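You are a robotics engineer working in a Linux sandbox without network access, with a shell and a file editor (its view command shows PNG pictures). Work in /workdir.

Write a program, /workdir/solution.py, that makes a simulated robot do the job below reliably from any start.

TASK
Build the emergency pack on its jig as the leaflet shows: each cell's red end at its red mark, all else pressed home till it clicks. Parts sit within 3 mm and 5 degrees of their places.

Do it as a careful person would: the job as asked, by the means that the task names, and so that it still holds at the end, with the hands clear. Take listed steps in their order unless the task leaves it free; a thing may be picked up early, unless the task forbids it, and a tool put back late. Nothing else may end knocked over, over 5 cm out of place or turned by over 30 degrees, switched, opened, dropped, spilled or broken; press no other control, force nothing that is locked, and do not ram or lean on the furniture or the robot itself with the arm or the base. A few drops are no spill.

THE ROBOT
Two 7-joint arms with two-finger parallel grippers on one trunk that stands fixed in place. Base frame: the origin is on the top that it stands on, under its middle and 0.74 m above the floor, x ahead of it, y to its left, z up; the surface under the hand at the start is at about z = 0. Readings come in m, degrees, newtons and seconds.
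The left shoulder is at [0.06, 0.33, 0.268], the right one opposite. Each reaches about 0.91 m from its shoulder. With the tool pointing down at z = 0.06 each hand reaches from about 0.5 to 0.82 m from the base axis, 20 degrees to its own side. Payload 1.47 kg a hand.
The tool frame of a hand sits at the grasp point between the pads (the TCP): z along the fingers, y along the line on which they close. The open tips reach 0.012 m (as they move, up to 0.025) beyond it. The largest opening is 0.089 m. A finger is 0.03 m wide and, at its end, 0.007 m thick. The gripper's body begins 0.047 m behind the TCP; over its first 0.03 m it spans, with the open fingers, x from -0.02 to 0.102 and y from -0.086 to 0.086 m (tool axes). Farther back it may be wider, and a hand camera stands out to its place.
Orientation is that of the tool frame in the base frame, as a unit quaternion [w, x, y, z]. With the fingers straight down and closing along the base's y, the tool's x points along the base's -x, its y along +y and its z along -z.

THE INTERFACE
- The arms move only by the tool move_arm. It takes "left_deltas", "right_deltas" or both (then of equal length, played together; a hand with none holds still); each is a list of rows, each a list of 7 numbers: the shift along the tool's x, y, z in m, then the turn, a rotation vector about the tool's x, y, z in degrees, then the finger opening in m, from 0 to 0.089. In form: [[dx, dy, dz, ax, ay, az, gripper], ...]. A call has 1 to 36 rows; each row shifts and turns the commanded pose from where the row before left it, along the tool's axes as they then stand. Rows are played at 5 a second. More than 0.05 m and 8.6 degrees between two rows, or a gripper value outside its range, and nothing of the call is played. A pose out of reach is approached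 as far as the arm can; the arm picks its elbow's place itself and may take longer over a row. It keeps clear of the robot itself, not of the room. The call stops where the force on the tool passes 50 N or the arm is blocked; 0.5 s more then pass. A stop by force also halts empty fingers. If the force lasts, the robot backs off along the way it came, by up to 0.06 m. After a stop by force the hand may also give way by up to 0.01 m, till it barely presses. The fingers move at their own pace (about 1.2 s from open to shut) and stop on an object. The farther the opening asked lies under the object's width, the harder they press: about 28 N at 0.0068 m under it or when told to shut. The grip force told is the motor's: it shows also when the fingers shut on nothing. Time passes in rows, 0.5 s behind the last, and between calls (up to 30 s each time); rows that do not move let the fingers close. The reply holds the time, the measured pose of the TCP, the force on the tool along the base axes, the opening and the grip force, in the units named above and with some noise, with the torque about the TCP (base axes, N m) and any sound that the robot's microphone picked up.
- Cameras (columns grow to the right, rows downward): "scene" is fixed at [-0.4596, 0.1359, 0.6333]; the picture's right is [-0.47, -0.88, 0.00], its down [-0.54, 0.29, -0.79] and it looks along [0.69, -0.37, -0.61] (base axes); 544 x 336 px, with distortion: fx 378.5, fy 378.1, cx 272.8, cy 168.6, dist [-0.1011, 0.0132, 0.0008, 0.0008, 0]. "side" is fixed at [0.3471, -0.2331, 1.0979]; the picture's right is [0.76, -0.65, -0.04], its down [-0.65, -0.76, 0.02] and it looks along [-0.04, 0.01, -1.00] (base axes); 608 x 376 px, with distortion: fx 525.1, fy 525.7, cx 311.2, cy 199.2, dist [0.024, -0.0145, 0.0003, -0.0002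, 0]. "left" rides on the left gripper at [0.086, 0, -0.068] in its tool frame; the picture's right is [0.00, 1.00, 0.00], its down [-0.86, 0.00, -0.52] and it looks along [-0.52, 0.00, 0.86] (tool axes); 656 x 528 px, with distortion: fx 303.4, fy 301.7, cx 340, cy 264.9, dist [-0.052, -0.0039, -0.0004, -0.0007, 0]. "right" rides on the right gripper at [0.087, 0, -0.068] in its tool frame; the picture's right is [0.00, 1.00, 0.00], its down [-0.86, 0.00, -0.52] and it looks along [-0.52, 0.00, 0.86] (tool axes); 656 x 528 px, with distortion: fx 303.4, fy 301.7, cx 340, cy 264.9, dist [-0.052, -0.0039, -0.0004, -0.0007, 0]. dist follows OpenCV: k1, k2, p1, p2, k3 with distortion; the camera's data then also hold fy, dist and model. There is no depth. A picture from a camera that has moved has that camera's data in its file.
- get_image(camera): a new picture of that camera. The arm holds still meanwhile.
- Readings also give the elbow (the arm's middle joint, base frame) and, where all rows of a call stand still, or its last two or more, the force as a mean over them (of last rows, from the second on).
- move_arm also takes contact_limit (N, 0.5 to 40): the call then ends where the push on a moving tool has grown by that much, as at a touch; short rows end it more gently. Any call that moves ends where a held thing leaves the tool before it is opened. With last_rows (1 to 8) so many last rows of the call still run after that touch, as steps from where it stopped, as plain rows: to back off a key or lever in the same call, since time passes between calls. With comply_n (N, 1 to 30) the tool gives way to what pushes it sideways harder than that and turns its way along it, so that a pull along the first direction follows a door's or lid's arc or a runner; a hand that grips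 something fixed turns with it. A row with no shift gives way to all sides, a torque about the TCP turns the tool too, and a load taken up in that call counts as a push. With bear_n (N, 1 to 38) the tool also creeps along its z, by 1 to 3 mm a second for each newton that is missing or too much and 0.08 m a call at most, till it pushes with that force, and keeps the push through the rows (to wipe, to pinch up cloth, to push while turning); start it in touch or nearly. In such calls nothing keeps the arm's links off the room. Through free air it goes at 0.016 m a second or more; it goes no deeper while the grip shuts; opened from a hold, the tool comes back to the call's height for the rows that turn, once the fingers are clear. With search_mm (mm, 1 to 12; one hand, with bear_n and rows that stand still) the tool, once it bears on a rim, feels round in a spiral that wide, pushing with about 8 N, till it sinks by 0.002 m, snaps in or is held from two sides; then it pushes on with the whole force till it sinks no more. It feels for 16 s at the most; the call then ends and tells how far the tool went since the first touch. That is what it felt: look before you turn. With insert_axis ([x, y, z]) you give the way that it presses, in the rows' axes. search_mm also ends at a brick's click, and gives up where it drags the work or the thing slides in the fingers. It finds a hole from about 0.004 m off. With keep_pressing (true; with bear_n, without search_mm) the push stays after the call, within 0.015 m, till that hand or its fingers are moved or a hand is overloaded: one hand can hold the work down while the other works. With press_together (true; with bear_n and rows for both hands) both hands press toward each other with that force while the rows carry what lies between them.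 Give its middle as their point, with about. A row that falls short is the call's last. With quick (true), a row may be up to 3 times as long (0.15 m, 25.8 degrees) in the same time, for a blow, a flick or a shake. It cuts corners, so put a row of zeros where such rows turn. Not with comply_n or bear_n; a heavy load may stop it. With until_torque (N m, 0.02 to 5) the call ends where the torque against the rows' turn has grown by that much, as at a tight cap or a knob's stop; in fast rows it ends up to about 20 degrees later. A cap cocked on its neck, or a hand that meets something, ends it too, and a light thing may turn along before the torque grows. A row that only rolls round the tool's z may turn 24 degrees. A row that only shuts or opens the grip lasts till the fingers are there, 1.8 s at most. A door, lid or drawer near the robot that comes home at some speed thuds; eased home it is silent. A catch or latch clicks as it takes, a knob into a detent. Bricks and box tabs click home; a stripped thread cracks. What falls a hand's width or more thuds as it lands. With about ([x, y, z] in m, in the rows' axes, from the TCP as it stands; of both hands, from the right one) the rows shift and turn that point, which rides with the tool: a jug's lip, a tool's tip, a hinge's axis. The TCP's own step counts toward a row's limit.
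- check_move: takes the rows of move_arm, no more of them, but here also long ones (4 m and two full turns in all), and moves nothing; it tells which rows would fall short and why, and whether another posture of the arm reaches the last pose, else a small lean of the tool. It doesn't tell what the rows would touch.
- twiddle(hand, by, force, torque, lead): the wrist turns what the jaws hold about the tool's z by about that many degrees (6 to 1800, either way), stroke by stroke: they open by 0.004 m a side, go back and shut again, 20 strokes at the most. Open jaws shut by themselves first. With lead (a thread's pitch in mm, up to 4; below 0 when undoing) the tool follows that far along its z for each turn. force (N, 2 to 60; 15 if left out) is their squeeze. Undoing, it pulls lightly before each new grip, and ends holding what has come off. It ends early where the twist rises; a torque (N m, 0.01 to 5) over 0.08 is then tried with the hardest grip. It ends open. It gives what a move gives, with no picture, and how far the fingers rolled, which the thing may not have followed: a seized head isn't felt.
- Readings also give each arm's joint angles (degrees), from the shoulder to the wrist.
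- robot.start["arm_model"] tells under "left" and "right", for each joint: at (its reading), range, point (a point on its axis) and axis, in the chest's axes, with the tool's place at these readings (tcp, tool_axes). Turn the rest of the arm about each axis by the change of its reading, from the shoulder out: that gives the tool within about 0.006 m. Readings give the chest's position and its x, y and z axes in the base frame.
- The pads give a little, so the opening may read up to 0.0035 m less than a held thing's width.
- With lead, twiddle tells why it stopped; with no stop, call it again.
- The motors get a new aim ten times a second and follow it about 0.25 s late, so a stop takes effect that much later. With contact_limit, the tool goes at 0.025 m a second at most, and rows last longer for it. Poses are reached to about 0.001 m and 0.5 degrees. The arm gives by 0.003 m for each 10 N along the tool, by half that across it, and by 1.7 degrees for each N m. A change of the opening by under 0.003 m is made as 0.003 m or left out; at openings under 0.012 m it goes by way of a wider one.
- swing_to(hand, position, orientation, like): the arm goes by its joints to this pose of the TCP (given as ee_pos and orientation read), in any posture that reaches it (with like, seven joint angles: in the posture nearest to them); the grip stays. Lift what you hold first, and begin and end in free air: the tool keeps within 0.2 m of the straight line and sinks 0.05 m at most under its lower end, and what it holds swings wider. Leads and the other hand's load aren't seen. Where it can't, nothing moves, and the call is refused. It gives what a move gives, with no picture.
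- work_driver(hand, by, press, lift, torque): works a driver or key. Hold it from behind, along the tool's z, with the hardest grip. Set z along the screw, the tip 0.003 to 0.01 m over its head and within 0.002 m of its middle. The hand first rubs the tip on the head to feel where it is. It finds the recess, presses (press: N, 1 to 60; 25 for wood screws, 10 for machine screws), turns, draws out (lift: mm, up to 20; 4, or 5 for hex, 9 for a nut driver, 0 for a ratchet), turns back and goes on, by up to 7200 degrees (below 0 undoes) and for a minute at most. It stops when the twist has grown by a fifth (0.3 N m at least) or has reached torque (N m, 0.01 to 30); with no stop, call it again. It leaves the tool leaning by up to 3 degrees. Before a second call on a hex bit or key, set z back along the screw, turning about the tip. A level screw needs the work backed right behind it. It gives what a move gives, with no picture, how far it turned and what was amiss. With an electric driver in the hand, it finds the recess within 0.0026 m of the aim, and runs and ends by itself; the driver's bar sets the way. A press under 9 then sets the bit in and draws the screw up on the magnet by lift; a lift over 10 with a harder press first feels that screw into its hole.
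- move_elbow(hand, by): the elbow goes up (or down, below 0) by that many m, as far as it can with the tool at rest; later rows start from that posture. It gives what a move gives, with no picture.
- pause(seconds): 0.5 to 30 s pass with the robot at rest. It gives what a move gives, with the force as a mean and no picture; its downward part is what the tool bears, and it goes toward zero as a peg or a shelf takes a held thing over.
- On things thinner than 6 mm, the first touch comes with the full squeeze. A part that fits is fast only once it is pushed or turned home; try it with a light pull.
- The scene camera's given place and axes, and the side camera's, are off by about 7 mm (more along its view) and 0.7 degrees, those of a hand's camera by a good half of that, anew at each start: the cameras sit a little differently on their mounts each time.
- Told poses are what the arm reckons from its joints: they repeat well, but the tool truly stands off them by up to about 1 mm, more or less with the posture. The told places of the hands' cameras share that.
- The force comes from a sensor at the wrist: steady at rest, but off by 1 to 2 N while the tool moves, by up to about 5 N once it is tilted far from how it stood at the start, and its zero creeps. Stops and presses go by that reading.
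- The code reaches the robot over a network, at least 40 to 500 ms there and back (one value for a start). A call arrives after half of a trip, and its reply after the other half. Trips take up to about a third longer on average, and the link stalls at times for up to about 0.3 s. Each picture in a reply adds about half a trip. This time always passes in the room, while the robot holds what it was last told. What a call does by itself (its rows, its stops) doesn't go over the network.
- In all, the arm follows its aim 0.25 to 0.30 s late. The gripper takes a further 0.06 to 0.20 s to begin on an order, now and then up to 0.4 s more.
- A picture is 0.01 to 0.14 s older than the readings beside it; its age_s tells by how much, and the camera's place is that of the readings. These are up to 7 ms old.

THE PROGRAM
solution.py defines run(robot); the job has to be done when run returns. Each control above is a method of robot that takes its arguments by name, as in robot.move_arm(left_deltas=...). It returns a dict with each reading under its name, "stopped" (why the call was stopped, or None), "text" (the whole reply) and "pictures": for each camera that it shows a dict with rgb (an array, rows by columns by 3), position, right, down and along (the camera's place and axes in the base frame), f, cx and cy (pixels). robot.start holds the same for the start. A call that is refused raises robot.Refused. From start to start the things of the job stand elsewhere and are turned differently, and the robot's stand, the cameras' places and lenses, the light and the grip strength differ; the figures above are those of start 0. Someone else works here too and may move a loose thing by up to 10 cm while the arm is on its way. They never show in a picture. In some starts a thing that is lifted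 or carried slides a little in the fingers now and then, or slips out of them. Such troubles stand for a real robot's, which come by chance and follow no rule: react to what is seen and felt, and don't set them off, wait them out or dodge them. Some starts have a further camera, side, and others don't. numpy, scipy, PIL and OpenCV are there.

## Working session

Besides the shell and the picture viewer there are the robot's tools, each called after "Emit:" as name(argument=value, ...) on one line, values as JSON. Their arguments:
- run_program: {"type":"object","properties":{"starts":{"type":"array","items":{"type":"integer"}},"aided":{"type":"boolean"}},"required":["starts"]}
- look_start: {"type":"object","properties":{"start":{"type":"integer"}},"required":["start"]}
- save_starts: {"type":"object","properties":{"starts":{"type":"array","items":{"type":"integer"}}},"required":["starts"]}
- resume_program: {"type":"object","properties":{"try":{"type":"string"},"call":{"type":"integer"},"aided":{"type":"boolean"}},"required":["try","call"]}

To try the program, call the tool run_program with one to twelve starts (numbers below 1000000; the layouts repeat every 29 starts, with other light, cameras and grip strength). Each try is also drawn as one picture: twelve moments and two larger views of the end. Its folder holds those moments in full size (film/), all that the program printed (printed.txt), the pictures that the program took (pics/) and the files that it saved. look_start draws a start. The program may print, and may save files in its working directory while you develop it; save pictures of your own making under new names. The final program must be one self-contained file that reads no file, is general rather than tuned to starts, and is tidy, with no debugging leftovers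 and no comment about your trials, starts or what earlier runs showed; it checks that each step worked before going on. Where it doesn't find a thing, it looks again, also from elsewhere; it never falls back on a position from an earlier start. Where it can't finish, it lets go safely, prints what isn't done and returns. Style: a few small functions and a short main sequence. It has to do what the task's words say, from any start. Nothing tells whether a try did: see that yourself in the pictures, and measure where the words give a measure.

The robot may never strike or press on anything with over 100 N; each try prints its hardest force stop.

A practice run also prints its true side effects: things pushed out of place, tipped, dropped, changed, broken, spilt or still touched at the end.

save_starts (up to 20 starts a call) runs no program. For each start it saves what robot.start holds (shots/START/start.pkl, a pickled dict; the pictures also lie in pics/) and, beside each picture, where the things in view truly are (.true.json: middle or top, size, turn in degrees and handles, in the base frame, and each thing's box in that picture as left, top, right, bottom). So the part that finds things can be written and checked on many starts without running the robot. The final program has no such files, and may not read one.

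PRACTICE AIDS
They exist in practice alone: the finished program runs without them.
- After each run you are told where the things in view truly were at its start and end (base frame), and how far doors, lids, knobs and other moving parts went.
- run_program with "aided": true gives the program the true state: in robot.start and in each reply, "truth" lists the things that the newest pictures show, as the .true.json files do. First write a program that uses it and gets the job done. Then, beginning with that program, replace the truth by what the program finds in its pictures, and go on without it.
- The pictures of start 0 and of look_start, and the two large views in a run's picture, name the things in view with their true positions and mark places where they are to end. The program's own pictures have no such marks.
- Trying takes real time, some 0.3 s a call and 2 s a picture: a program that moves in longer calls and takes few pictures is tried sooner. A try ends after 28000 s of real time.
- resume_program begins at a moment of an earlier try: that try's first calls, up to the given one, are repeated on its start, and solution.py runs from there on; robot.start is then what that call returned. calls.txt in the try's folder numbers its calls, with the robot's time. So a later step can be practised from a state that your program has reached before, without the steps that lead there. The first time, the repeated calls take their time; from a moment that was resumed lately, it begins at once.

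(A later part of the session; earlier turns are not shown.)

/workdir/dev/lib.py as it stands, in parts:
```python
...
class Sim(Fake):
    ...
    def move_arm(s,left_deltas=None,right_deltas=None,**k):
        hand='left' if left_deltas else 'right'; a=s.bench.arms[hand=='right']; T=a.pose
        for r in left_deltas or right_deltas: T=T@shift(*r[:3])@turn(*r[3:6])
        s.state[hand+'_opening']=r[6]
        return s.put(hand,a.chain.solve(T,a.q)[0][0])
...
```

```bash
cd /workdir; ls runs | tail -50 | tr '\n' ' '; grep -l "pop" runs/*/log.txt | tr '\n' ' '
```

```text
045_start189 045_start190 045_start191 046_start190 047_start185 048_start185 049_start185 050_start190 051_start185 052_start193 052_start195 052_start196 052_start197 052_start199 052_start200 053_start193 054_start193 055_start200 056_start200 057_start202 057_start203 057_start204 057_start211 057_start215 057_start216 058_start217 058_start218 058_start219 058_start220 058_start221 058_start222 059_start223 059_start224 059_start225 059_start226 059_start227 059_start228 061_start227 061_start229 061_start230 061_start231 062_start232 062_start233 062_start234 062_start235 062_start236 062_start237 062_start238 064_start204 064_start233 runs/024_start0/log.txt runs/024_start6/log.txt runs/027_start5/log.txt runs/027_start8/log.txt runs/030_start16/log.txt runs/039_start165/log.txt runs/039_start169/log.txt runs/041_start147/log.txt runs/041_start159/log.txt runs/042_start179/log.txt runs/042_start180/log.txt runs/045_start184/log.txt runs/045_start189/log.txt runs/052_start199/log.txt runs/052_start200/log.txt runs/057_start202/log.txt runs/057_start203/log.txt runs/057_start211/log.txt runs/057_start215/log.txt 
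```

```bash
cd /workdir; ls dev; grep -rn "def log_move" -A14 dev/ | cut -c1-220 | head -30; grep -n "pop" -B9 -A5 runs/057_start215/log.txt | cut -c1-190 | head -60
```

```text
base.py
brief.sh
build.py
caleval.py
caleval2.py
calib.py
cam.py
carrystat.py
dims.py
ed.py
explore.py
explore2.py
fing0.py
fing1.py
fingers.pkl
holdtest.py
hooks.py
ideval.py
idexp.py
idtest.py
jigtest.py
kfit.py
kin.py
knobdata.py
knobdata2.py
knobeval.py
knobexp.py
knoblib.py
lastpics.py
lib.py
lint.py
loctest.py
m1.pkl
m1.py
m2.py
m3.py
mont.py
nolog.py
offline.py
oldid.py
plantest.py
prestest.py
prestest2.py
probe.py
refit.py
refus.py
rel.py
seatstat.py
show.sh
sockdata.py
sockview.py
truth25.py
turntest.py
why.py
why2.py
x1.py
x2.py
x_board.py
x_click.py
x_probe.py
x_upset.py
x_upset2.py
x_wall.py
dev/nolog.py:4:def log_move(*a): pass
dev/nolog.py-5-def log_things(*a): pass
dev/nolog.py-6-def log_guesses(*a): pass
dev/nolog.py-7-def log_truth(*a): pass
dev/nolog.py-8-def log_state(*a): pass
dev/nolog.py-9-def log_failure(*a): pass
dev/nolog.py-10-def log_plan(*a): pass
dev/nolog.py-11-def log_located(*a): pass
--
dev/hooks.py:63:def log_move(arm, rows, options, reply):
dev/hooks.py-64-    extra = notes(reply)
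dev/hooks.py-65-    log('   ', arm.name[0], len(rows), np.sum(rows, 0)[:3] * 1e3, {k: v for k, v in options.items() if k not in ('insert_axis', 'comply_n')} or '', 'z', arm.pose[2, 3] * 1e3, 'e', ((inverse(arm.aim) @ arm
dev/hooks.py-66-        'F', arm.force, 'w', arm.width * 1e3, reply[arm.name + '_grasp_force'], extra)
dev/hooks.py-67-
dev/hooks.py-68-
dev/hooks.py-69-def log_things(bench):
dev/hooks.py-70-    log('things', ' '.join(f"{t.kind.name[:4]}({t.middle[0]*1e3:.0f},{t.middle[1]*1e3:.0f},{t.score:.2f})" for t in bench.loose if not getattr(t, 'told', 0)))
dev/hooks.py-71-    for t in bench.loose:
dev/hooks.py-72-        t.told = 1
dev/hooks.py-73-
dev/hooks.py-74-
dev/hooks.py-75-def log_guesses(guesses):
dev/hooks.py-76-    log('guess', ' '.join(f"{t.kind.name[:4]}:{t.score:.2f}/{t.pose[2,2]:.0f}/{heading(t.pose[:,2]):.0f}" for t in guesses[:4]))
dev/hooks.py-77-
730-[775] press 17 [ 0.26  0.36 -2.28] [-0.14  0.62  0.06]
731-[776]     r 8 [-0.  -0.   0.4] {'bear_n': 17} z 69.9 e [-0.1 -0.1 -0.3] F [ 0.7 -0.7 16.6] w 16.1 27.5 
732-[776] press 17 [ 0.16  0.26 -2.18] [-0.3   0.78  0.06]
733-[777]     r 8 [-0.  -0.   0.4] {'bear_n': 24} z 69.8 e [-0.1 -0.1 -0.3] F [ 0.7 -1.6 23.8] w 16.1 27.6 
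734-[777] press 24 [ 0.06  0.16 -2.08] [-0.45  1.11  0.06]
735-[778]     r 8 [-0.01 -0.    0.4 ] {'bear_n': 30} z 68.6 e [-0.1 -0.1  0.8] F [ 0.2 -0.9 29.3] w 16.1 27.8 heard: snap
736-[778] press 30 [-0.04  0.06 -0.88] [0.03 0.62 0.06]
737-[779]     r 8 [-0.  -0.   0.4] {'bear_n': 18} z 68.7 e [-0.  -0.2 -0.5] F [ 2.1  1.3 18.3] w 16.1 27.9 
738-[779] home [-0.04 -0.14 -0.98] [-0.3   0.46  0.06]
739:[780]     r 8 [-0.  -0.   0.4] {'bear_n': 2} z 69.7 e [-0.9 -0.7 -1.4] F [1.4 2.1 2.1] w 16.1 28.1 heard: pop
740-[781]     r 1 [0. 0. 0.]  z 69.0 e [-2.   0.2  0.7] F [0.9 0.9 2.6] w 25.5 0.0 
741-[782]     r 3 [ -0.12   0.   -36.  ]  z 103.1 e [-1.  -0.3  1.9] F [ 0.9 -0.3 -0.2] w 25.5 0.1 
742-[783] sits [-0.76 -0.68 -0.94 -0.23 -0.15 -0.15] [-0.39  0.05  1.09 -0.02  0.04 -0.02] 0.93
743-[783] truth red test button [-1.17 -0.65  0.9 ] yaw 21.0 -91.68 tilt 0
744-[785] END t 1566.2 cpu 157.27
```

```bash
cd /workdir; sed -n 1,66p dev/hooks.py | cut -c1-260; grep -c "heard" runs/064_start233/log.txt runs/064_start204/log.txt; cat dev/build.py; for r in runs/05[27]_*/log.txt; do echo $r; grep -n "pop" -B6 -A1 $r | grep "bear_n\|r 1\|l 1" | cut -c1-150; done | head -70
```

```text
# ---------------------------------------------------------------- dev hooks
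import pickle, time, base64, zlib, traceback
np.set_printoptions(suppress=True, linewidth=200)
DEV = dict(calls=0, pics=[], states={}, truth=None, t=0., resume=None, stop=99)
ALL = {k.name: k for k in (*KINDS, JIG, LEAFLET)}


LOG = open('log.txt', 'w', buffering=1)


def log(*a):
    print(f"[{DEV['calls']}]", *[np.round(v, 2) if isinstance(v, (float, np.ndarray, np.floating)) else v for v in a], file=LOG)


def pack(t):
    return t and (t.kind.name, t.pose.copy(), t.distance, t.score, t.sure, t.stray, t.lead)


def unpack(p):
    if p is None:
        return None
    t = Thing(ALL[p[0]], *p[1:4]); t.sure = p[4]; t.stray = len(p) > 5 and p[5]; t.lead = p[6] if len(p) > 6 else .2
    return t


def dump(bench, grids=True):
    return dict(jig=pack(bench.jig), leaflet=pack(bench.leaflet), loose=[pack(t) for t in bench.loose], seated=[pack(t) for t in bench.seated],
                seen=bench.seen.copy() if grids else None, bare=bench.bare.copy() if grids else None, failures=bench.failures, clicked=bench.clicked,
                arms=[dict({k: getattr(a, k) for k in ('opening', 'held', 'rest', 'correction', 'errors', 'mount', 'q', 'pose', 'aim', 'width', 'chain_data', 'holding')}, trail=a.trail[-12:], refused=list(a.refused), load=pack(a.load)) for a in bench.arms])


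def restore(robot, s):
    bench = object.__new__(globals().get('_Bench', Bench))
    bench.robot, bench.arms = robot, []
    for name, d in zip(('left', 'right'), s['arms']):
        a = Arm.__new__(Arm); a.__dict__.update(d); a.robot, a.name, a.bench, a.load = robot, name, bench, unpack(d['load'])
        a.aim = d.get('aim', a.pose); a.errors = d.get('errors', np.zeros(7)); a.trail = list(d.get('trail', [])); a.refused = list(d.get('refused', [])); a.holding = d.get('holding', a.width); a.squeeze = 28; a.stops = 0; a.chain = Chain(*a.chain_data); bench
    bench.stand = stand_blocks([arm.chain.foot for arm in bench.arms])
    bench.grid = np.stack(np.meshgrid(*[np.arange(SQUARE / 2 - half, half, SQUARE) for half in BENCH], [0]), -1)[:, :, 0]
    bench.jig, bench.leaflet, bench.failures, bench.seen, bench.bare = unpack(s['jig']), unpack(s['leaflet']), s['failures'], s['seen'], s['bare']
    bench.last_seen, bench.odd = {}, np.zeros(bench.grid.shape[:2], bool)
    bench.misses, bench.clicked = 0, s.get('clicked', False)
    bench.loose, bench.seated = [unpack(p) for p in s['loose']], [unpack(p) for p in s['seated']]
    return bench


def log_picture(arm, picture):
    DEV['pics'].append(dict(dump(arm.bench, False), call=DEV['calls'], arm=arm.name))


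def log_swing(arm, q, reply):
    if reply['stopped'] or abs(arm.q - q).max() > .3:
        log('SWING', arm.name, np.degrees(arm.q - q), reply["stopped"])


def notes(reply):
    skip = ('time_s', 'left_', 'right_', 'chest', 'truth', 'left joints', 'right joints', 'stops so far')
    return ' | '.join(l for l in reply['text'].split('\n') if l.strip() and not l.startswith(skip)).replace('the force on the tool changed by as much as was asked; the commanded pose now lies on the row\'s line, as far along as the tool got', 'touch')[:420]


def log_move(arm, rows, options, reply):
    extra = notes(reply)
    log('   ', arm.name[0], len(rows), np.sum(rows, 0)[:3] * 1e3, {k: v for k, v in options.items() if k not in ('insert_axis', 'comply_n')} or '', 'z', arm.pose[2, 3] * 1e3, 'e', ((inverse(arm.aim) @ arm.pose)[:3, 3] * 1e3).round(1),
        'F', arm.force, 'w', arm.width * 1e3, reply[arm.name + '_grasp_force'], extra)
runs/064_start233/log.txt:0
runs/064_start204/log.txt:0
"""build.py [final] [resume=RUN:CALL] [stop=N] [extra=file]"""
import sys,glob,pickle,zlib,base64,re
opts=dict((a.split('=')+[''])[:2] for a in sys.argv[1:])
s=''.join(open(f).read() for f in sorted(glob.glob('/workdir/src/*.py'))).rstrip()+'\n'
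if 'final' in opts:
    s=''.join(l for l in s.splitlines(True) if not l.rstrip().endswith('#dev'))
else:
    if 'extra' in opts: s+='\n\n'+open(opts['extra']).read()
    s+=open('/workdir/dev/hooks.py').read()
    if 'resume' in opts:
        r,c=opts['resume'].split(':'); D=pickle.load(open(glob.glob(f'/workdir/runs/{r}*/dev.pkl')[0],'rb'))
        c=int(c)
        if c not in D['states']:
            g=D['states'][max(k for k in D['states'] if k<=c)] if any(k<=c for k in D['states']) else D['start']
            D['states'][c]=dict([p for p in D['pics'] if p['call']==c][0],seen=g['seen'],bare=g['bare'])
        s+=f"\nDEV['resume'] = {base64.b64encode(zlib.compress(pickle.dumps((int(c),D['states'][int(c)]))))!r}\n"
    if 'maxfail' in opts: s+=f"DEV['maxfail'] = {opts['maxfail']}\n"
    if 'top' in opts: s+=f"DEV['top'] = {opts['top'].split(',')}\n"
    if 'drop' in opts: s+=f"DEV['drop'] = {opts['drop']!r}\n"
    if 'stop' in opts: s+=f"DEV['stop'] = {opts['stop']}\n"
compile(s,'solution.py','exec')
open('/workdir/solution.py','w').write(s); print(len(s.splitlines()),'lines')
runs/052_start193/log.txt
runs/052_start195/log.txt
runs/052_start196/log.txt
runs/052_start197/log.txt
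runs/052_start199/log.txt
646-[647]     l 8 [ 0.   -0.01  0.4 ] {'bear_n': 24} z 69.66 e [ 0.1 -0.1 -0.2] F [-2.8  2.3 25.2] w 15.6 27.4 
648-[648]     l 8 [ 0.   -0.01  0.4 ] {'bear_n': 30} z 68.76 e [0.2 0.4 0.5] F [-1.5  3.  30.4] w 15.6 27.6 heard: snap
650-[649]     l 8 [ 0.  -0.   0.4] {'bear_n': 18} z 68.76 e [ 0.1 -0.  -0.4] F [ 0.   0.2 18.1] w 15.6 27.9 
652:[650]     l 8 [ 0.  -0.   0.4] {'bear_n': 2} z 69.86 e [ 1.  -1.4 -1.5] F [1.4 1.3 3. ] w 15.6 27.6 heard: pop
653-[651]     l 1 [0. 0. 0.]  z 69.86 e [0. 0. 0.] F [-0.7  1.6 -0.3] w 25.6 0.0 
runs/052_start200/log.txt
635-[633]     l 8 [-0.   0.   0.4] {'bear_n': 17} z 70.07 e [ 0.  -0.  -0.5] F [-0.8  0.1 16.1] w 15.7 27.6 
637-[634]     l 8 [-0.   0.   0.4] {'bear_n': 24} z 69.27 e [-0.   0.2  0.4] F [-0.5  0.9 23.4] w 15.7 28.0 heard: snap
639-[635]     l 8 [-0.   0.   0.4] {'bear_n': 18} z 69.27 e [-0.   0.1 -0.4] F [ 1.6 -0.4 18.5] w 15.7 28.2 
641:[636]     l 8 [-0.   0.   0.4] {'bear_n': 2} z 69.47 e [-0.7  1.  -0.6] F [ 0.  -0.2  4.5] w 15.7 27.9 heard: pop
642-[637]     l 1 [0. 0. 0.]  z 69.57 e [ 0.   0.  -0.1] F [1.  0.2 0.2] w 25.6 0.0 heard: snap
runs/057_start202/log.txt
757-[782]     r 8 [-0.01  0.01  0.4 ] {'bear_n': 30} z 69.24 e [-0.1  0.2  0.3] F [ 0.6  0.3 27.1] w 16.0 27.9 
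759-[783]     r 8 [-0.01  0.01  0.4 ] {'bear_n': 36} z 68.84 e [0. 0. 0.] F [-1.3 -0.5 37.1] w 16.0 27.8 heard: snap
761-[784]     r 8 [-0.   0.   0.4] {'bear_n': 18} z 68.94 e [-0.8  0.9 -0.5] F [ 2.5  1.2 18. ] w 16.0 27.9 
763:[785]     r 8 [-0.   0.   0.4] {'bear_n': 2} z 69.84 e [-0.4  0.3 -1.3] F [0.9 1.  3.1] w 16.0 28.0 heard: pop
764-[786]     r 1 [0. 0. 0.]  z 69.74 e [-0.1  0.   0.1] F [-0.2 -0.4 -0.4] w 25.7 0.0 
runs/057_start203/log.txt
657-[686]     r 8 [ 0.  -0.   0.4] {'bear_n': 17} z 69.98 e [-0.1 -0.2 -0.4] F [-1.6 -0.8 17.6] w 15.5 28.1 
659-[687]     r 8 [ 0.  -0.   0.4] {'bear_n': 24} z 68.98 e [ 0.1 -0.5  0.6] F [-2.  -1.3 23.7] w 15.5 28.0 heard: snap
661-[688]     r 8 [ 0.  -0.   0.4] {'bear_n': 18} z 68.98 e [-0.1 -0.1 -0.4] F [ 0.3  0.3 18.1] w 15.5 28.2 
663:[689]     r 8 [ 0.  -0.   0.4] {'bear_n': 2} z 69.48 e [ 0.4 -0.7 -0.9] F [ 2.4 -0.5  2.2] w 15.5 27.7 heard: pop
664-[690]     r 1 [0. 0. 0.]  z 69.18 e [ 0.5 -1.7  0.3] F [-0.2 -1.5  3.7] w 25.1 0.0 heard: snap
runs/057_start204/log.txt
runs/057_start211/log.txt
658-[720]     r 8 [-0.  -0.   0.4] {'bear_n': 24} z 69.96 e [ 0.   0.1 -0.3] F [-1.3 -1.  24.1] w 16.0 28.1 
660-[721]     r 8 [-0.  -0.   0.4] {'bear_n': 30} z 68.86 e [ 0.1 -0.3  0.7] F [-0.7  0.  29.1] w 16.0 28.3 heard: snap
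662-[722]     r 8 [-0.  -0.   0.4] {'bear_n': 18} z 68.85 e [ 0.   0.  -0.4] F [ 1.9  0.3 18.7] w 16.0 28.2 
664:[723]     r 8 [-0.  -0.   0.4] {'bear_n': 2} z 69.35 e [-0.7 -1.  -0.9] F [-0.1  0.6  4.3] w 16.0 28.1 heard: pop
665-[724]     r 1 [0. 0. 0.]  z 69.35 e [-0.1  0.   0. ] F [0.5 0.  0.3] w 25.6 0.0 
runs/057_start215/log.txt
733-[777]     r 8 [-0.  -0.   0.4] {'bear_n': 24} z 69.8 e [-0.1 -0.1 -0.3] F [ 0.7 -1.6 23.8] w 16.1 27.6 
735-[778]     r 8 [-0.01 -0.    0.4 ] {'bear_n': 30} z 68.6 e [-0.1 -0.1  0.8] F [ 0.2 -0.9 29.3] w 16.1 27.8 heard: snap
737-[779]     r 8 [-0.  -0.   0.4] {'bear_n': 18} z 68.7 e [-0.  -0.2 -0.5] F [ 2.1  1.3 18.3] w 16.1 27.9 
739:[780]     r 8 [-0.  -0.   0.4] {'bear_n': 2} z 69.7 e [-0.9 -0.7 -1.4] F [1.4 2.1 2.1] w 16.1 28.1 heard: pop
740-[781]     r 1 [0. 0. 0.]  z 69.0 e [-2.   0.2  0.7] F [0.9 0.9 2.6] w 25.5 0.0 
runs/057_start216/log.txt
```

```bash
cd /workdir; cat > solution.py <<'E'
import numpy as np
def run(robot):
    def show(t, r):
        print(t, np.round(np.array(r['right_ee_pos'])*1e3,1), r['right_ft_force'], r.get('heard'), r['stopped'], [l for l in r['text'].split('\n') if not l.startswith(('time_s','left','right','chest','truth'))])
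    show('start', robot.start)
    show('pause', robot.pause(seconds=1))
    show('stay', robot.move_arm(right_deltas=[[0]*7]*2))
    for i in range(8):
        r = robot.move_arm(right_deltas=[[0,0,-.0007,0,0,0,0]])
        show('up', r)
        if r['right_ft_force'][2] < 1: break
    show('open', robot.move_arm(right_deltas=[[0]*6+[.026]]))
    show('rise', robot.move_arm(right_deltas=[[0,0,-.012,0,0,0,.026]]*3))
E
sed -n 776,782p runs/057_start215/calls.txt | cut -c1-200
```

```text
776 1548.7 s move_arm
777 1551.2 s move_arm
778 1553.8 s move_arm
779 1556.3 s move_arm
780 1558.8 s move_arm
781 1560.3 s move_arm
782 1561.8 s move_arm
```

Emit:
resume_program(try="057_start215", call=779)

```text
start 215: the program ran to its end; ended at 1572 s after 12 calls; force stops 0; side effects: none; picture: runs/065_start215/film.png
truly, at the start (base frame, m): white pack case middle [0.172, 0.138, 0.008], turned -89.0 degrees; charger board middle [0.312, 0.401, 0.01], turned 151.0 degrees; yellow cell middle [0.161, -0.081, 0.015], turned -92.0 degrees; yellow cell middle [0.159, -0.129, 0.015], turned -92.0 degrees; yellow cell middle [0.158, -0.177, 0.015], turned -92.0 degrees; blue relay middle [0.389, 0.121, 0.009], turned -130.0 degrees; red fuse middle [0.379, 0.21, 0.006], turned -94.0 degrees; orange mains terminal middle [0.137, 0.375, 0.007], turned 36.0 degrees; green lamp terminal middle [0.179, 0.532, 0.007], turned 20.0 degrees; cord grip middle [0.206, 0.351, 0.006], turned 111.0 degrees; cord grip middle [0.051, 0.059, 0.006], turned 32.0 degrees; long pack lid middle [0.483, -0.125, 0.015], turned -133.0 degrees; grey terminal cover middle [0.0, -0.173, 0.015], turned 100.0 degrees; red test button middle [0.352, -0.032, 0.007], turned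 -148.0 degrees; green charge lens middle [0.007, 0.104, 0.007], turned 77.0 degrees; emergency pack leaflet middle [0.548, 0.233, 0.133], turned -90.0 degrees
truly, at the end (base frame, m): white pack case middle [0.277, 0.126, 0.018], turned -92.0 degrees; charger board middle [0.277, 0.168, 0.026], turned -92.0 degrees; yellow cell middle [0.276, 0.092, 0.025], turned -92.0 degrees; yellow cell middle [0.275, 0.058, 0.025], turned -92.0 degrees; yellow cell middle [0.275, 0.023, 0.025], turned -92.0 degrees; blue relay middle [0.288, 0.172, 0.027], turned 89.0 degrees; red fuse middle [0.264, 0.173, 0.026], turned 88.0 degrees; orange mains terminal middle [0.29, 0.209, 0.026], turned 88.0 degrees; green lamp terminal middle [0.267, 0.21, 0.026], turned 89.0 degrees; cord grip middle [0.291, 0.236, 0.023], turned 88.0 degrees; cord grip middle [0.268, 0.237, 0.023], turned 88.0 degrees; long pack lid middle [0.276, 0.094, 0.029], turned -92.0 degrees; grey terminal cover middle [0.279, 0.224, 0.029], turned -92.0 degrees; red test button middle [0.278, 0.164, 0.047], turned 25.0 degrees; green charge lens middle [0.277, 0.129, 0.047], turned 103.0 degrees; emergency pack leaflet middle [0.548, 0.233, 0.133], turned -90.0 degrees
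start [277.4 165.3  68.7] [2.1, 1.3, 18.3] None None []
pause [277.4 165.3  68.7] [2.2, 1.4, 18.5] None None []
stay [277.4 165.3  68.7] [2.2, 1.4, 18.4] None None []
up [277.4 165.2  68.7] [2.6, 2.8, 16.5] None None []
up [277.4 165.1  68.7] [2.6, 2.6, 16.5] None None []
up [277.4 165.1  68.7] [2.1, 1.8, 15.7] None None []
up [277.3 165.1  68.7] [2.6, 2.7, 13.9] None None []
up [277.3 165.   68.7] [3.0, 3.8, 12.0] None None []
up [277.3 165.   68.7] [2.9, 3.6, 12.0] None None []
up [277.1 164.7  68.7] [2.9, 3.8, 10.6] None None []
up [277.  164.5  68.8] [3.9, 5.8, 8.1] None None []
open [277.1 164.6  69. ] [1.0, -0.1, 0.6] None None []
rise [275.1 158.5  96.8] [0.7, -0.3, -0.1] None None []
```

```bash
cd /workdir; cat runs/*/log.txt | grep -o "heard: .*" | cut -d'|' -f1 | sort | uniq -c | sort -rn | head; head -20 src/a_geom.py; grep -n "clicked" src/e_bench.py src/f_plan.py; grep -n "STATE" runs/057_start215/log.txt | tail -4; diff -rq src /tmp/src_v2
```

```text
    534 heard: snap
     21 heard: pop
     15 heard: snap 
      2 heard: thud
"""Builds the emergency pack on its jig, in the order of the leaflet.

Every part is found and measured with the hand cameras against a model of its shape. A part that lies
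on its side or out of good reach is first stood up or moved to a free spot. It is then taken from
above, lined up with its seat in one picture, pressed till it clicks and looked at once more.
Poses are 4 x 4 matrices in the base frame, in metres; the shapes of the parts are in millimetres.
"""
import collections
import contextlib
import copy
import functools
import itertools

import cv2
import numpy as np
from scipy.spatial import ConvexHull
from scipy.spatial.transform import Rotation

MM = 1e-3

src/e_bench.py:30:        self.robot, self.clicked = robot, False
572:[631] STATE 11 lid t 1247.1 cpu 127.03
606:[657] STATE 12 cover t 1293.2 cpu 129.08
670:[720] STATE 13 lens t 1424.4 cpu 152.62
708:[754] STATE 14 button t 1507.0 cpu 154.97
```

```bash
cd /workdir; cat src/e_bench.py src/f_plan.py
```

```text
# ---------------------------------------------------------------- the bench

BENCH = np.array([.64, .43])  # half sizes; the jig is in the middle, partitions stand beyond its +x and +y
SQUARE = .01


def viewpoints(target, distance, pitches):
    """Tool poses all round a target that have it in the free middle of the hand camera's picture."""
    back = shift(-.0865, 0, .068) @ shift(.36 * distance, 0, -.93 * distance)
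    return np.array([shift(*target) @ down(yaw, pitch) @ back for yaw in range(0, 360, 20) for pitch in pitches])


def sameness(sights, target, pictures):
    """A cost for directions from a target that are like those of earlier pictures."""
    return sum(3 * (sights @ (each.eye - target) / np.linalg.norm(each.eye - target)) ** 4 for each in pictures)


def steepness(sights):
    """A cost for directions from which the sides of a thing hardly show."""
    return 5 * np.maximum(0, sights[:, 2] - .7)


class Bench:
    """What is known of the bench: the jig, the leaflet and the parts.

    Its squares are marked when they have been seen, seen bare, or last seen with something odd on them.
    """

    def __init__(self, robot):
        self.robot, self.clicked = robot, False
        self.arms = [Arm(robot, name, self) for name in ('left', 'right')]
        self.stand = stand_blocks([arm.chain.foot for arm in self.arms])
        self.jig = self.leaflet = None
        self.loose, self.seated, self.last_seen, self.failures, self.misses = [], [], {}, 0, 0
        self.grid = np.dstack(np.meshgrid(*[np.arange(SQUARE / 2 - half, half, SQUARE) for half in BENCH], [0]))
        self.seen, self.bare, self.odd = np.zeros((3, *self.grid.shape[:2]), bool)

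    @property
    def things(self):
        return [self.jig, *self.seated, *self.loose]

    @property
    def wanted(self):
        return [kind for kind in KINDS if any(kind is step.kind for step in STEPS[len(self.seated):])]

    def parent(self, step):
        return next(thing for thing in (self.jig, *self.seated) if thing.kind is step.parent)

    def seat(self, step):
        return self.parent(step).pose @ step.seat

    @property
    def squares(self):
        return moved(self.jig.pose, self.grid)

    def under(self, blocks, margin):
        """Which squares lie within a margin of these obstacles."""
        return clearance(balls_at(self.squares), blocks).reshape(self.bare.shape) < margin

    def footprint(self, thing):
        """The squares that become bare when a thing is taken away; a cell leaves its rack behind."""
        return self.under([] if thing.kind is CELL else [thing.block()], .015)

    @property
    def tall(self):
        """What stands up from the bench: the robot's stand and the leaflet with its prop."""
        if self.leaflet is None:
            return self.stand
        sheet, foot = self.leaflet.pose, self.leaflet.pose @ inverse(LEAN)
        return self.stand + [block(sheet @ shift(0, .153, -.038), (.215, .153, .035)),
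                             block(sheet @ shift(0, .19, -.035), (.21, .115, .035), .012),
                             block(foot @ shift(0, .155, .09), (.21, .04, .09), .012)]

    @property
    def fixed(self):
        """The tall things, the berth that the robot keeps round the feet of its arms, and the partitions."""
        berths = [block(shift(*arm.chain.foot) @ shift(.019, 0, .061), (0, 0, 0), .065) for arm in self.arms]
        return self.tall + berths + [block(self.jig.pose @ shift(*side * (BENCH + 2 + out), low + 2), (2, 2, 2))
                                     for side in np.eye(2) for out, low in ((.005, -1), (-.01, .08))]

    def over(self, tool, height):
        """Where a tool pose is approached from: higher up in the plane of the pads, and back from a foot near by."""
        outward = min((moved(tool, (0, 0, .02))[:2] - arm.chain.foot for arm in self.arms), key=np.linalg.norm)
        level = np.cross(tool[:3, 1], (0, 0, 1)) / np.linalg.norm(tool[:2, 1])
        back = level * np.sign(level[:2] @ outward) * (np.linalg.norm(outward) < .115)
        return shift(*np.cross(level, tool[:3, 1]) * height + back * abs(height) / 2) @ tool

    def dress(self, picture, taker=None):
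        """Tells a picture what is in view, and hides the robot, the leaflet and the room in it."""
        if taker:
            tool = inverse(taker.mount @ taker.correction)
            picture.riders = {Thing(hand_kind(round(taker.width / MM)), taker.pose): tool}
            if taker.load:
                picture.riders[taker.load] = tool @ taker.held
        picture.scene = [self.leaflet, self.jig, *self.seated] if self.leaflet else []
        blocks = [*self.tall]
        for arm in self.arms:
            links = arm.balls(arm.q, arm.opening)[1][0]
            blocks += [block(shift(*b[:3]), (0, 0, 0), b[3]) for b in links] if arm is taker else arm.blocks(arm.q)

        def covered(rays):
            mask = blocked(picture.eye, rays, blocks) | (rays[:, 2] > -.1)
            for thing, local in picture.riders.items():
                mask |= thing.kind.shape.hit(local, rays @ picture.camera[:3, :3])[1] >= 0
            return mask

        def beyond(rays, height, margin):
            points = picture.eye + rays * (height - picture.eye[2]) / np.minimum(rays[:, 2:], -.1)
            return (abs(moved(inverse(self.jig.pose), points)[:, :2]) > BENCH + margin).any(1)

        picture.hide(covered)
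        if self.leaflet:
            picture.hide(lambda rays: beyond(rays, .025, .01))
            picture.hide(lambda rays: beyond(rays, 0, -.01), CELL.shape.colours)

    def find_jig(self):
        """Finds the jig, and the leaflet behind it, which tells the jig's ends apart."""
        shots = self.robot.start['pictures']
        for _ in range(5):
            pictures = [Picture(data) for data in shots.values()]
            for name, picture in zip(shots, pictures):
                self.dress(picture, next((arm for arm in self.arms if arm.name == name), None))
            jigs = [jig for picture in pictures for jig in candidates(picture, JIG, [])]
            votes = {jig: sum(other.score for other in jigs if gap(jig.pose, other.pose)[0] < .04) for jig in jigs}
            if max(votes.values(), default=0) > .9:
                self.jig = max(jigs, key=lambda jig: votes[jig] + jig.score - .2 * jig.distance)
                if self.find_leaflet(pictures):
                    return
            for arm in self.arms:
                arm.line(raised(arm.pose, .02) @ turn(z=-35 * np.sign(arm.q[6]) * arm.chain.sense), contact_limit=8)
            shots = {name: self.robot.get_image(camera=name)['pictures'][name] for name in shots}
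        raise Trouble('the jig and the leaflet were not found')

    def find_leaflet(self, pictures):
        sheet = np.random.default_rng(0).uniform((-.26, -.05, 0), (.26, .355, 0), (400, 3))
        on_it = np.where((abs(sheet - LEAFLET.shape.middle) < LEAFLET.shape.size / 2)[:, :2].all(1), 1, -1)
        paper = np.zeros(len(COLOURS))
        paper[[CODE['grey'], CODE['bench'], CODE['wall']]] = .5, -1, -1

        def rate(poses):
            points = (poses @ LEAN)[:, None, :3, 3] + sheet @ (poses @ LEAN)[:, :3, :3].transpose(0, 2, 1)
            return sum(paper[picture.colour_at(picture.project(points))] @ on_it for picture in pictures) / len(sheet)

        behind = planar(*np.meshgrid(np.arange(-.2, .21, .03), np.arange(.05, .28, .025), (-8, 0, 8)))
        sides = [self.jig.pose, self.jig.pose @ turn(z=180)]
        (pose, score), side = max(((climb(rate, side @ behind, .02, 5), side) for side in sides), key=lambda s: s[0][1])
        log('leaflet', score, [float(round(climb(rate, side @ behind, .02)[1], 2)) for side in sides])  #dev
        if score > .5:
            leaflet = Thing(LEAFLET, pose @ LEAN)
            leaflet.pose = settle(leaflet, pictures, (8, 5), (5, 5, 0, 0, 0, 2))[0]
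            self.jig.pose, self.leaflet = side, leaflet
        return self.leaflet is not None

    def make_room(self):
        """Folds each arm into a posture, turned away from the work, in which it waits."""
        for arm in self.arms:
            q = np.radians([(yaw, shoulder, 0, elbow, 0, 180 - shoulder - elbow, 0) for yaw in range(-90, 86, 5)
                            for shoulder, elbow in ((-22, 108), (-22, 90), (-8, 75))])
            hands = arm.chain.forward(q)[0][:, :2, 3]
            work, mate = (np.linalg.norm(hands - spot, axis=1) for spot in (self.jig.pose[:2, 3], arm.other.chain.foot))
            worth = np.minimum(work, .55) + np.minimum(mate, .8) - .05 * abs(q[:, 0] - q[work.argmin(), 0])
            arm.rest = q[np.argmax(worth + .1 * q[:, 3] + 50 * arm.room(q, self.fixed, OPEN))]
        with contextlib.suppress(Trouble):
            self.arms[1].park()
        for arm in self.arms:
            arm.park()

    def look(self, target, distance, arms=None, pitches=(25, 0, -20), wish=lambda sights: 0):
        """Takes a hand camera to where it sees the target; wish is the cost of each direction from the target."""
        for farther, leans in (((1, 1.35), pitches), ((1, 1.5, 2.2), (40, 20, -10, -35, -50, -60))):
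            poses = np.concatenate([viewpoints(target, distance * factor, leans) for factor in farther])
            for arm, posture in self.best_views(target, poses, distance, arms or self.arms, wish)[:4]:
                with contextlib.suppress(Trouble):
                    arm.prepare_grip(OPEN)
                    arm.swing(posture)
                    return arm, arm.picture()
        raise Trouble('no camera can get a view of the place')

    def best_views(self, target, poses, distance, arms, wish):
        """The arms and postures that take these tool poses with a free sight of the target, the best first."""
        sights = poses[:, :3, :3] @ self.arms[0].mount[:3, 3] + poses[:, :3, 3] - target
        lines = target + sights[:, None] * np.linspace(.1, 1, 10)[:, None]
        hidden = clearance(np.concatenate([lines, 0 * lines[..., :1]], 2), self.tall) < 0
        lengths = np.linalg.norm(sights, axis=1)
        options = []
        for arm in arms:
            q, cost = arm.costs(poses, OPEN, self.things, margin=.01)
            cost += wish(sights / lengths[:, None]) + 3 * (lengths / distance - 1) + 9 * hidden
            cost += .12 * abs(q - arm.q).max(1)
            options += [(c, arm, posture) for c, posture in zip(cost, q) if c < 9]
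        return [option[1:] for option in sorted(options, key=lambda option: option[0])]

    def views_of_jig(self):
        """Pictures from all round the jig, each with the arm that took it, its pose and its posture."""
        for arm in self.arms:
            for along, way, pitch in ((-.09, 90, -10), (.09, 90, 20), (.03, 180, 0), (0, 270, 20), (-.03, 0, 10)):
                side = self.jig.pose[:3, :3] @ turn(z=way)[:3, 0]
                with contextlib.suppress(Trouble):
                    picture = self.look(moved(self.jig.pose, (along, 0, 0)), .23, [arm], (pitch, 0, 35),
                                        lambda sights: 2 - 4 * sights @ side)[1]
                    yield picture, arm, arm.pose, arm.q

    def fit_arms(self, views):
        """Finds the jig's exact place and the errors of the joints and the hand cameras; returns how well they fit."""
        rough, taken = self.jig.pose, {arm: [view[0] for view in views if view[1] is arm] for _, arm, _, _ in views}

        def assume(x):
            self.jig.pose = rough @ nudge(x)
            for arm, own in zip(self.arms, x[6:].reshape(2, -1)):
                arm.correction, arm.errors = nudge(own), np.radians(own[6:])
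            for picture, arm, pose, q in views:
                picture.camera = arm.true(pose, q) @ arm.mount @ arm.correction
            return ([inverse(view[0].camera) @ self.jig.pose for view in views]
                    + [inverse(arm.mount @ arm.correction) for arm in taken])

        x, support = adjust([(view[0], self.jig) for view in views] + [(blend(taken[arm]), FINGERS) for arm in taken],
                            assume, (5, 5, 0, 0, 0, 2, *2 * (3, 3, 6, .35, .35, .35, *7 * [.03])), (16, 10, 5, 3, 2, 2))
        assume(x)
        log('calibrated', x[:6], x[6:19], x[19:], support)  #dev
        return support

    def calibrate(self):
        """Checks the arms and their cameras against the jig, and takes in what else those pictures show."""
        views = list(self.views_of_jig())
        pictures = [view[0] for view in views]
        if len(pictures) < 3:
            raise Trouble('the hand cameras could not get round the jig')
        self.jig.pose = settle(self.jig, pictures, (40, 30, 20), (20, 20, 0, 0, 0, 4))[0]
        if self.fit_arms(views) < .4:
            raise Trouble('the cameras could not be checked against the jig')
        pose, support = settle(self.leaflet, pictures, (30, 20, 10, 4), (15, 15, 0, 0, 0, 4))
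        log('leaflet', inverse(self.leaflet.pose @ inverse(LEAN)) @ pose[:, 3] * 1e3, support)  #dev
        if support > .25:
            self.leaflet.pose = pose
        for picture in pictures:
            self.update(picture)

    def update(self, picture):
        """Takes in the loose parts that a picture shows, and forgets those that it shows to be gone."""
        for thing in list(self.loose):
            colours = picture.colour_at(picture.project(moved(thing.pose, thing.kind.shape.skin[0])))
            if np.mean(colours == CODE['bench']) > .7 and np.linalg.norm(thing.middle - picture.eye) < .4:
                self.loose.remove(thing)
        for thing in detect(picture, self.wanted, [self.jig, *self.seated]):
            rivals = [other for other in self.loose if overlap(thing, other)]
            if thing.merit > .2 and all(thing.merit > other.merit for other in rivals):
                self.loose = [other for other in self.loose if other not in rivals] + [thing]
        self.mark_squares(picture)
        log_things(self)  #dev

    def mark_squares(self, picture):
        colours, sights = picture.colour_at(picture.project(self.squares)), self.squares - picture.eye
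        shown = (np.linalg.norm(sights, axis=2) < .5) & (colours != CODE['hidden'])
        screened = blocked(picture.eye, sights[shown], [thing.block() for thing in self.things])
        self.seen |= shown
        self.bare |= shown & (colours == CODE['bench'])
        self.odd[shown] = np.where(screened, self.odd[shown], colours[shown] != CODE['bench'])

    def oddities(self, near):
        """The places where something unknown lies on the bench, the nearest to a point first."""
        odd = self.odd & ~self.under([thing.block() for thing in self.things] + self.tall, .02)
        count, labels = cv2.connectedComponents(cv2.erode(odd.astype(np.uint8), np.ones((2, 2))))
        places = [self.squares[labels == label].mean(0) for label in range(1, count)]
        return sorted(places, key=lambda place: np.linalg.norm(place - near))

    def explore(self, near):
        """Looks at a stretch of the bench near a point that has not been seen yet, if there is one."""
< truncated lines 268-333 >
...Y[kind.mark] == FAMILY[thing.kind.mark]]
            while True:
                best, second = identify(kinds, pictures, thing.middle, expected)[:2]
                log_guesses([best, second])  #dev
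                if best.score > max(1.75, second.score + .2) or len(pictures) == 3:
                    break
                pictures.append(self.look_again(best, second, pictures))
            thing.kind, thing.pose, thing.lead = best.kind, best.pose, min(.2, best.score - second.score)
        thing.sure = True
        return thing

    def look_round(self, place, distance):
        """Three pictures of a place from different sides."""
        pictures = []
        for _ in range(3):
            pictures.append(self.look(place, distance, wish=lambda sights: sameness(sights, place, pictures))[1])
        return pictures

    def rummage(self, step, place):
        """Looks for a part near a place, however it may lie; returns it if it is astray on or against other things."""
        for second in (False, True):
            pictures = self.look_round(place, .14 + .3 * step.kind.shape.size.max())
            for picture in pictures:
                picture.scene += [other for other in self.loose if other.score > .7]
            thing = locate(step.kind, pictures, self.seat(step))
            if thing is None:
                for picture in pictures:
                    self.update(picture)
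                return None
            others = [other.block() for other in (self.leaflet, *self.things) if other.score > .6]
            thing.stray = (clearance(balls_at(moved(thing.pose, step.kind.shape.frame())), others).min() < 8 * MM
                           or thing.corners[:, 2].min() > 5 * MM or not step.kind.small and thing.pose[2, 2] < .995)
            if second or not thing.stray or np.linalg.norm((thing.middle - place)[:2]) < .035:
                self.loose.append(thing)
                return thing if thing.stray else None
            place = thing.middle

    def follow_up(self, step, suspect, thorough):
        """The part that a suspect turns out to be, or None."""
        self.loose.remove(suspect)
        with contextlib.suppress(Trouble):
            thing = None if suspect.stray or thorough else self.examine(suspect)
            if thing is None and (suspect.stray or suspect.score > .8 and suspect.kind is step.kind):
                return self.rummage(step, suspect.middle)
            return thing
        return None

    def search(self, step):
        """Looks over the bench, then closely at the jig and at anything odd; yields what each look finds astray."""
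        last, self.seen[:] = self.last_seen.get(step.kind, self.jig.middle), False
        while self.explore(last):
            yield None
        log('odd', *np.multiply(self.oddities(last), 1e3))  #dev
        for place in (self.jig.middle, *self.oddities(last)[:4], last):
            with contextlib.suppress(Trouble):
                yield self.rummage(step, place)

    def find(self, step):
        """The loose part for a step, freshly examined."""
        thorough = self.failures % 4 == 3
        for suspect in self.suspects(step.kind)[:1]:
            self.last_seen[step.kind] = suspect.middle
        for thing in itertools.chain([None], self.search(step)):
            for _ in range(5):
                if (thing is None or thing.kind is not step.kind) and self.suspects(step.kind):
                    thing, thorough = self.follow_up(step, self.suspects(step.kind)[0], thorough), False
            if thing and thing.kind is step.kind:
                return thing
        self.misses += 1
        for thing in self.loose:  # the part may have been taken for another
            thing.sure, thing.distance = False, 1.
        raise (Trouble if self.misses < 4 else Failure)(f'no {step.kind.name} was found')


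# ---------------------------------------------------------------- planning how to take and put a part

LIFT = .036
AWKWARD = 3.5  # the cost above which it pays to move a part to a better place first
TIP_FROM, TIP_TO = 15, -64  # the pitch of the hand in taking a part that lies on its side, and in standing it up
LEANS = np.array([down() @ turn(*axis * angle) for axis in np.eye(3)[:2] for angle in range(-80, 81, 4)])

Plan = collections.namedtuple('Plan', 'purpose cost arm pose grasp width goal')


def pinch(point, yaw, pitch, floor, width, back=0.):
    """The tool with its fingertips over a point, or back from it toward the camera, their lowest corner at floor."""
    tips = shift(point[0], point[1], floor + .0143 * abs(np.sin(np.radians(pitch)))) @ turn(z=yaw) @ shift(x=-back)
    return tips @ down(0, pitch) @ shift(z=-tip_reach(width))


def span(thing, yaw):
    """How wide a thing is for fingers whose camera faces along yaw."""
    return np.ptp(moved(turn(z=-yaw), thing.corners)[:, 1])


def best_grasps(purpose, bench, thing, tools, width, extra=0., twins=(np.eye(4),)):
    """For each arm that can take a thing with one of these tool poses, given for each of its twins, the best way."""
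    others = [other for other in bench.things if other is not thing]
    for arm in bench.arms:
        cost = arm.costs(tools, width + SLACK, others, LIFT)[1] + (extra(arm) if callable(extra) else extra)
        if cost.min() < np.inf:
            pose = thing.pose @ twins[cost.argmin() * len(twins) // len(tools)]
            yield Plan(purpose, cost.min(), arm, pose, inverse(pose) @ tools[cost.argmin()], width, None)


def seating_plans(bench, thing, seat):
    """Ways to take an upright thing so that the same hold brings it into its seat."""
    kind = thing.kind
    pitches, offsets = ((0, -12, 12, -28, 28), (0, -.04, .04, -.08, .08)) if kind is CASE else ((0, -12, 12), [0])
    ways = np.array(list(itertools.product((0, 180), pitches, offsets)))
    grasps = np.array([pinch(kind.hold + (along, 0, 0), kind.facing + side, pitch, kind.hold[2], kind.width)
                       for side, pitch, along in ways])

    def at_seat(arm):
        cost = arm.costs(seat @ grasps, kind.width + SLACK, [], LIFT)[1] + abs(ways[:, 1:]) @ (1 / 8, 12)
        return np.concatenate([cost + 2 * abs(twin[2, 0]) for twin in kind.twins])

    tools = np.concatenate([thing.pose @ twin @ grasps for twin in kind.twins])
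    return best_grasps('seat', bench, thing, tools, kind.width, at_seat, kind.twins)


def tipping_plans(bench, thing):
    """Ways to take a small thing by the corners of the pads, so that turning the hand brings its top up."""
    top, floor = thing.pose[:3, 2], 1.3 * MM if thing.kind.small else thing.middle[2]
    for way in [top] if top[2] > -.7 else [side * thing.pose[:3, axis] for axis in (0, 1) for side in (-1, 1)]:
        yaw = heading(-way)
        back = .0165 - span(thing, yaw + 90) / 2
        tools = [pinch(thing.middle, yaw, TIP_FROM, floor, span(thing, yaw), back)]
        yield from best_grasps('tip', bench, thing, tools, span(thing, yaw))


def righted(thing, grasp, width):
    """How to set a held thing down with the hand clear of the bench: so that it falls upright, or else on its side."""
    shape, hand, poses = thing.kind.shape, hand_balls(width + SLACK), LEANS @ inverse(grasp)
    up, lowest = poses[:, 2, :3], (LEANS[:, 2, :3] @ hand[:, :3].T - hand[:, 3]).min(1)
    free = (up @ shape.corners.T).min(1) + poses[:, 2, 3] < lowest - 4 * MM
    safe = (abs(up[:, :2]) * shape.size[2] < up[:, 2:] * shape.size[:2] / 2).all(1) | (abs(up[:, 2]) < .04)
    return resting(shape, max(poses[free & safe], key=lambda pose: pose[2, 2], default=thing.pose))[0]


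def turning_plans(bench, thing):
    """Ways to take a large thing that lies upset, so that it can be let go leaning toward upright."""
    level = heading(thing.pose[:3, np.argmin(abs(thing.pose[2, :2]))])
    floor = max(0, thing.corners[:, 2].min(), thing.corners[:, 2].max() - .03) + 2 * MM
    for yaw in (level, level + 90):
        width, length = span(thing, yaw), span(thing, yaw + 90)
        if width + SLACK < OPEN and not width + .01 < length < OPEN - SLACK:  # the flat side may be hollow
            ways = np.array(list(itertools.product((0, 180), range(-60, 41, 20), (.016, .024, .032), (0, .014))))
            tools = np.array([pinch(thing.middle, yaw + side, pitch, floor + higher * (pitch == 0), width,
                                    np.sign(pitch) * (length / 2 - inset)) for side, pitch, inset, higher in ways])
            grasps, body = inverse(thing.pose) @ tools, np.array([ball for ball in hand_balls(width) if ball[3] > .009])
            room = clearance(np.array([np.c_[moved(tool, body[:, :3]), body[:, 3]] for tool in tools]), thing.pieces())
            tilt = np.arccos([.999 * righted(thing, grasp, width)[2, 2] for grasp in grasps]) + 9 * (room < 3 * MM)
            cost = 7 * np.maximum(tilt, .5) + abs(ways[:, 1:]) @ (1 / 40, -50, 0)
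            cost = np.where(tilt < np.arccos(.999 * thing.pose[2, 2]) - .3, cost - cost.min() + tilt, np.inf)
            yield from best_grasps('turn', bench, thing, tools, width, cost)


def moving_plans(bench, thing):
    """Ways to take a thing just to put it elsewhere: the hand may lean far, and be askew or off its middle."""
    kind, corners = thing.kind, thing.corners
    usual, lowest = moved(thing.pose, kind.hold)[2] + 3.5 * MM * (kind is BOARD), max(corners[:, 2].min(), 0) + 1.5 * MM
    level = heading(thing.pose[:3, np.argmin(abs(thing.pose[2, :2]))])
    pitches, heights = (range(-60, 41, 20), (0, 3.5, 7)) if thing.stray else (range(-60, 41, 10), [0])
    offsets = range(-2, 3) if thing.stray or kind is CELL else range(-1, 2)
    ways = np.array(list(itertools.product((0, 180), pitches, offsets, heights)))
    for skew in range(0, 180, 18):
        frame = turn(z=level + skew)
        floor = lowest if kind.small or kind is CELL and abs(frame[:3, 1] @ thing.pose[:3, 1]) > .9 else usual
        solid = moved(inverse(frame), corners[corners[:, 2] > floor])
        middle, (length, width, _) = (solid.min(0) + solid.max(0)) / 2, np.ptp(solid, axis=0)
        if width + SLACK < OPEN:
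            stride = .04 if length > .1 else .005 if kind.small else .0065
            tools = [pinch(moved(frame, middle + (along * stride, 0, 0)), level + skew + side, pitch, floor + up * MM,
                           width, -np.clip(.3 * pitch, -9, 9) * MM) for side, pitch, along, up in ways]
            square = min(1, abs(frame[:3, 1] @ thing.pose[:3, :3]).max())
            askew = 1.5 * np.sin(2 * np.arccos(square)) * (len(kind.twins) < 12 or abs(thing.pose[2, 2]) < .8)
            yield from best_grasps('move', bench, thing, tools, width, abs(ways[:, 1:]) @ (1 / 40, .6, .25) + askew)


def easiest_first(plans):
    return sorted(plans, key=lambda plan: plan.cost)


def next_plans(bench, thing, seat):
    """The ways to take a thing one step toward its seat from where it lies, the easiest first."""
    righting = turning_plans if thing.kind in UPSETS else tipping_plans
    return easiest_first(seating_plans(bench, thing, seat) if thing.upright else righting(bench, thing))


def outcome(thing, plan):
    """The pose near the origin in which a thing is set down by a plan, and the pose in which it comes to rest."""
    tool, shape = thing.pose @ plan.grasp, thing.kind.shape
    if plan.purpose != 'turn':
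        tilt = heading((thing.pose[2, 2], np.linalg.norm(thing.pose[:2, 2])))
        pitches = np.minimum(tilt, (TIP_FROM - TIP_TO, 90)) * (plan.purpose == 'tip')
        return resting(shape, *[tool @ turn(y=pitch) @ inverse(plan.grasp) for pitch in pitches])
    posed = righted(thing, plan.grasp, plan.width)
    edge, axis = min(moved(posed, shape.corners), key=lambda corner: corner[2]), np.cross(posed[:3, 2], (0, 0, 1))
    fall = turn(*axis / (np.linalg.norm(axis) + 1e-9) * heading((posed[2, 2], np.linalg.norm(axis))))
    return posed, shift(*edge) @ fall @ shift(*-edge) @ posed if posed[2, 2] > .04 else posed


def free_spots(bench, thing, plan, posed, ended):
    """Spots near the work that have room for a thing as it is set down and for the hand, and a cost for each."""
    extent = np.concatenate([moved(pose, thing.kind.shape.frame()) for pose in (posed, ended)])
    hand = hand_balls(plan.width + SLACK)
    hand = moved(posed @ plan.grasp, hand[:, :3]) - hand[:, 3:] * (0, 0, 1)
    hand = hand[hand[:, 2] < hand[:, 2].min() + .03]
    random, squares = np.random.default_rng(bench.failures), bench.squares.reshape(-1, 3)
    squares = squares[abs(np.linalg.norm(squares[:, :2] - plan.arm.chain.foot, axis=1) - .48) < .24]
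    spots = planar(*squares[random.integers(len(squares), size=4000), :2].T, random.uniform(0, 360, 4000))
    room = np.minimum(bench.openness(spots, extent, thing) - .02, bench.openness(spots, hand, thing) - .012)
    places = spots[:, :3, 3]
    dislike = sum(np.linalg.norm(places - end, axis=1) for end in (thing.middle, bench.jig.middle))
    dislike += 4 * (.15 - clearance(balls_at(places + (0, 0, .1)), bench.tall, .15))
    dislike += 8 * np.maximum(0, .15 - places[:, 0])
    order = np.argsort(dislike + (.6 + bench.failures) * random.random(len(spots)))
    keep = order[room[order] > 0][:200]
    return spots[keep], 1.5 * dislike[keep] + np.maximum(0, 1 - room[keep] / .03)


def with_goal(bench, thing, seat, plan, limit):
    """The plan with a free spot to put the thing on, from which the next step costs less than limit; or None."""
    posed, ended = outcome(thing, plan)
    spots, cost = free_spots(bench, thing, plan, posed, ended)
    if not len(spots):
        return None
    others, plans = [other for other in bench.things if other is not thing], []
    cost += plan.arm.costs(spots @ posed @ plan.grasp, plan.width + SLACK, others, LIFT)[1]
    for rank, i in enumerate(np.argsort(cost)[:80]):
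        if cost[i] < np.inf and not (plans and (rank > 12 or cost[i] > min(plan.cost for plan in plans) - .5)):
            then = [step.cost for step in next_plans(bench, Thing(thing.kind, spots[i] @ ended), seat)]
            plans += [plan._replace(cost=cost[i] + c, goal=spots[i] @ posed) for c in then[:1] if c < limit]
    return next(iter(easiest_first(plans)), None)


def choose_plan(bench, thing, seat):
    """How to go on with a thing: to its seat, upright, or to a better place."""
    direct = [] if thing.stray and thing.kind.small and not thing.sure else next_plans(bench, thing, seat)

    def options():
        yield from (plan for plan in direct if plan.cost < AWKWARD)
        moves = easiest_first(moving_plans(bench, thing))
        yield from easiest_first(direct + [plan._replace(cost=plan.cost + 1) for plan in moves[:6]])

    limit = direct[0].cost - .7 if thing.upright and direct else np.inf
    for plan in options():
        plan = plan if plan.purpose == 'seat' else with_goal(bench, thing, seat, plan, limit)
        if plan:
            return plan
    bench.explore(bench.jig.middle)
    raise Trouble(f'no way was found to take the {thing.kind.name}')
```

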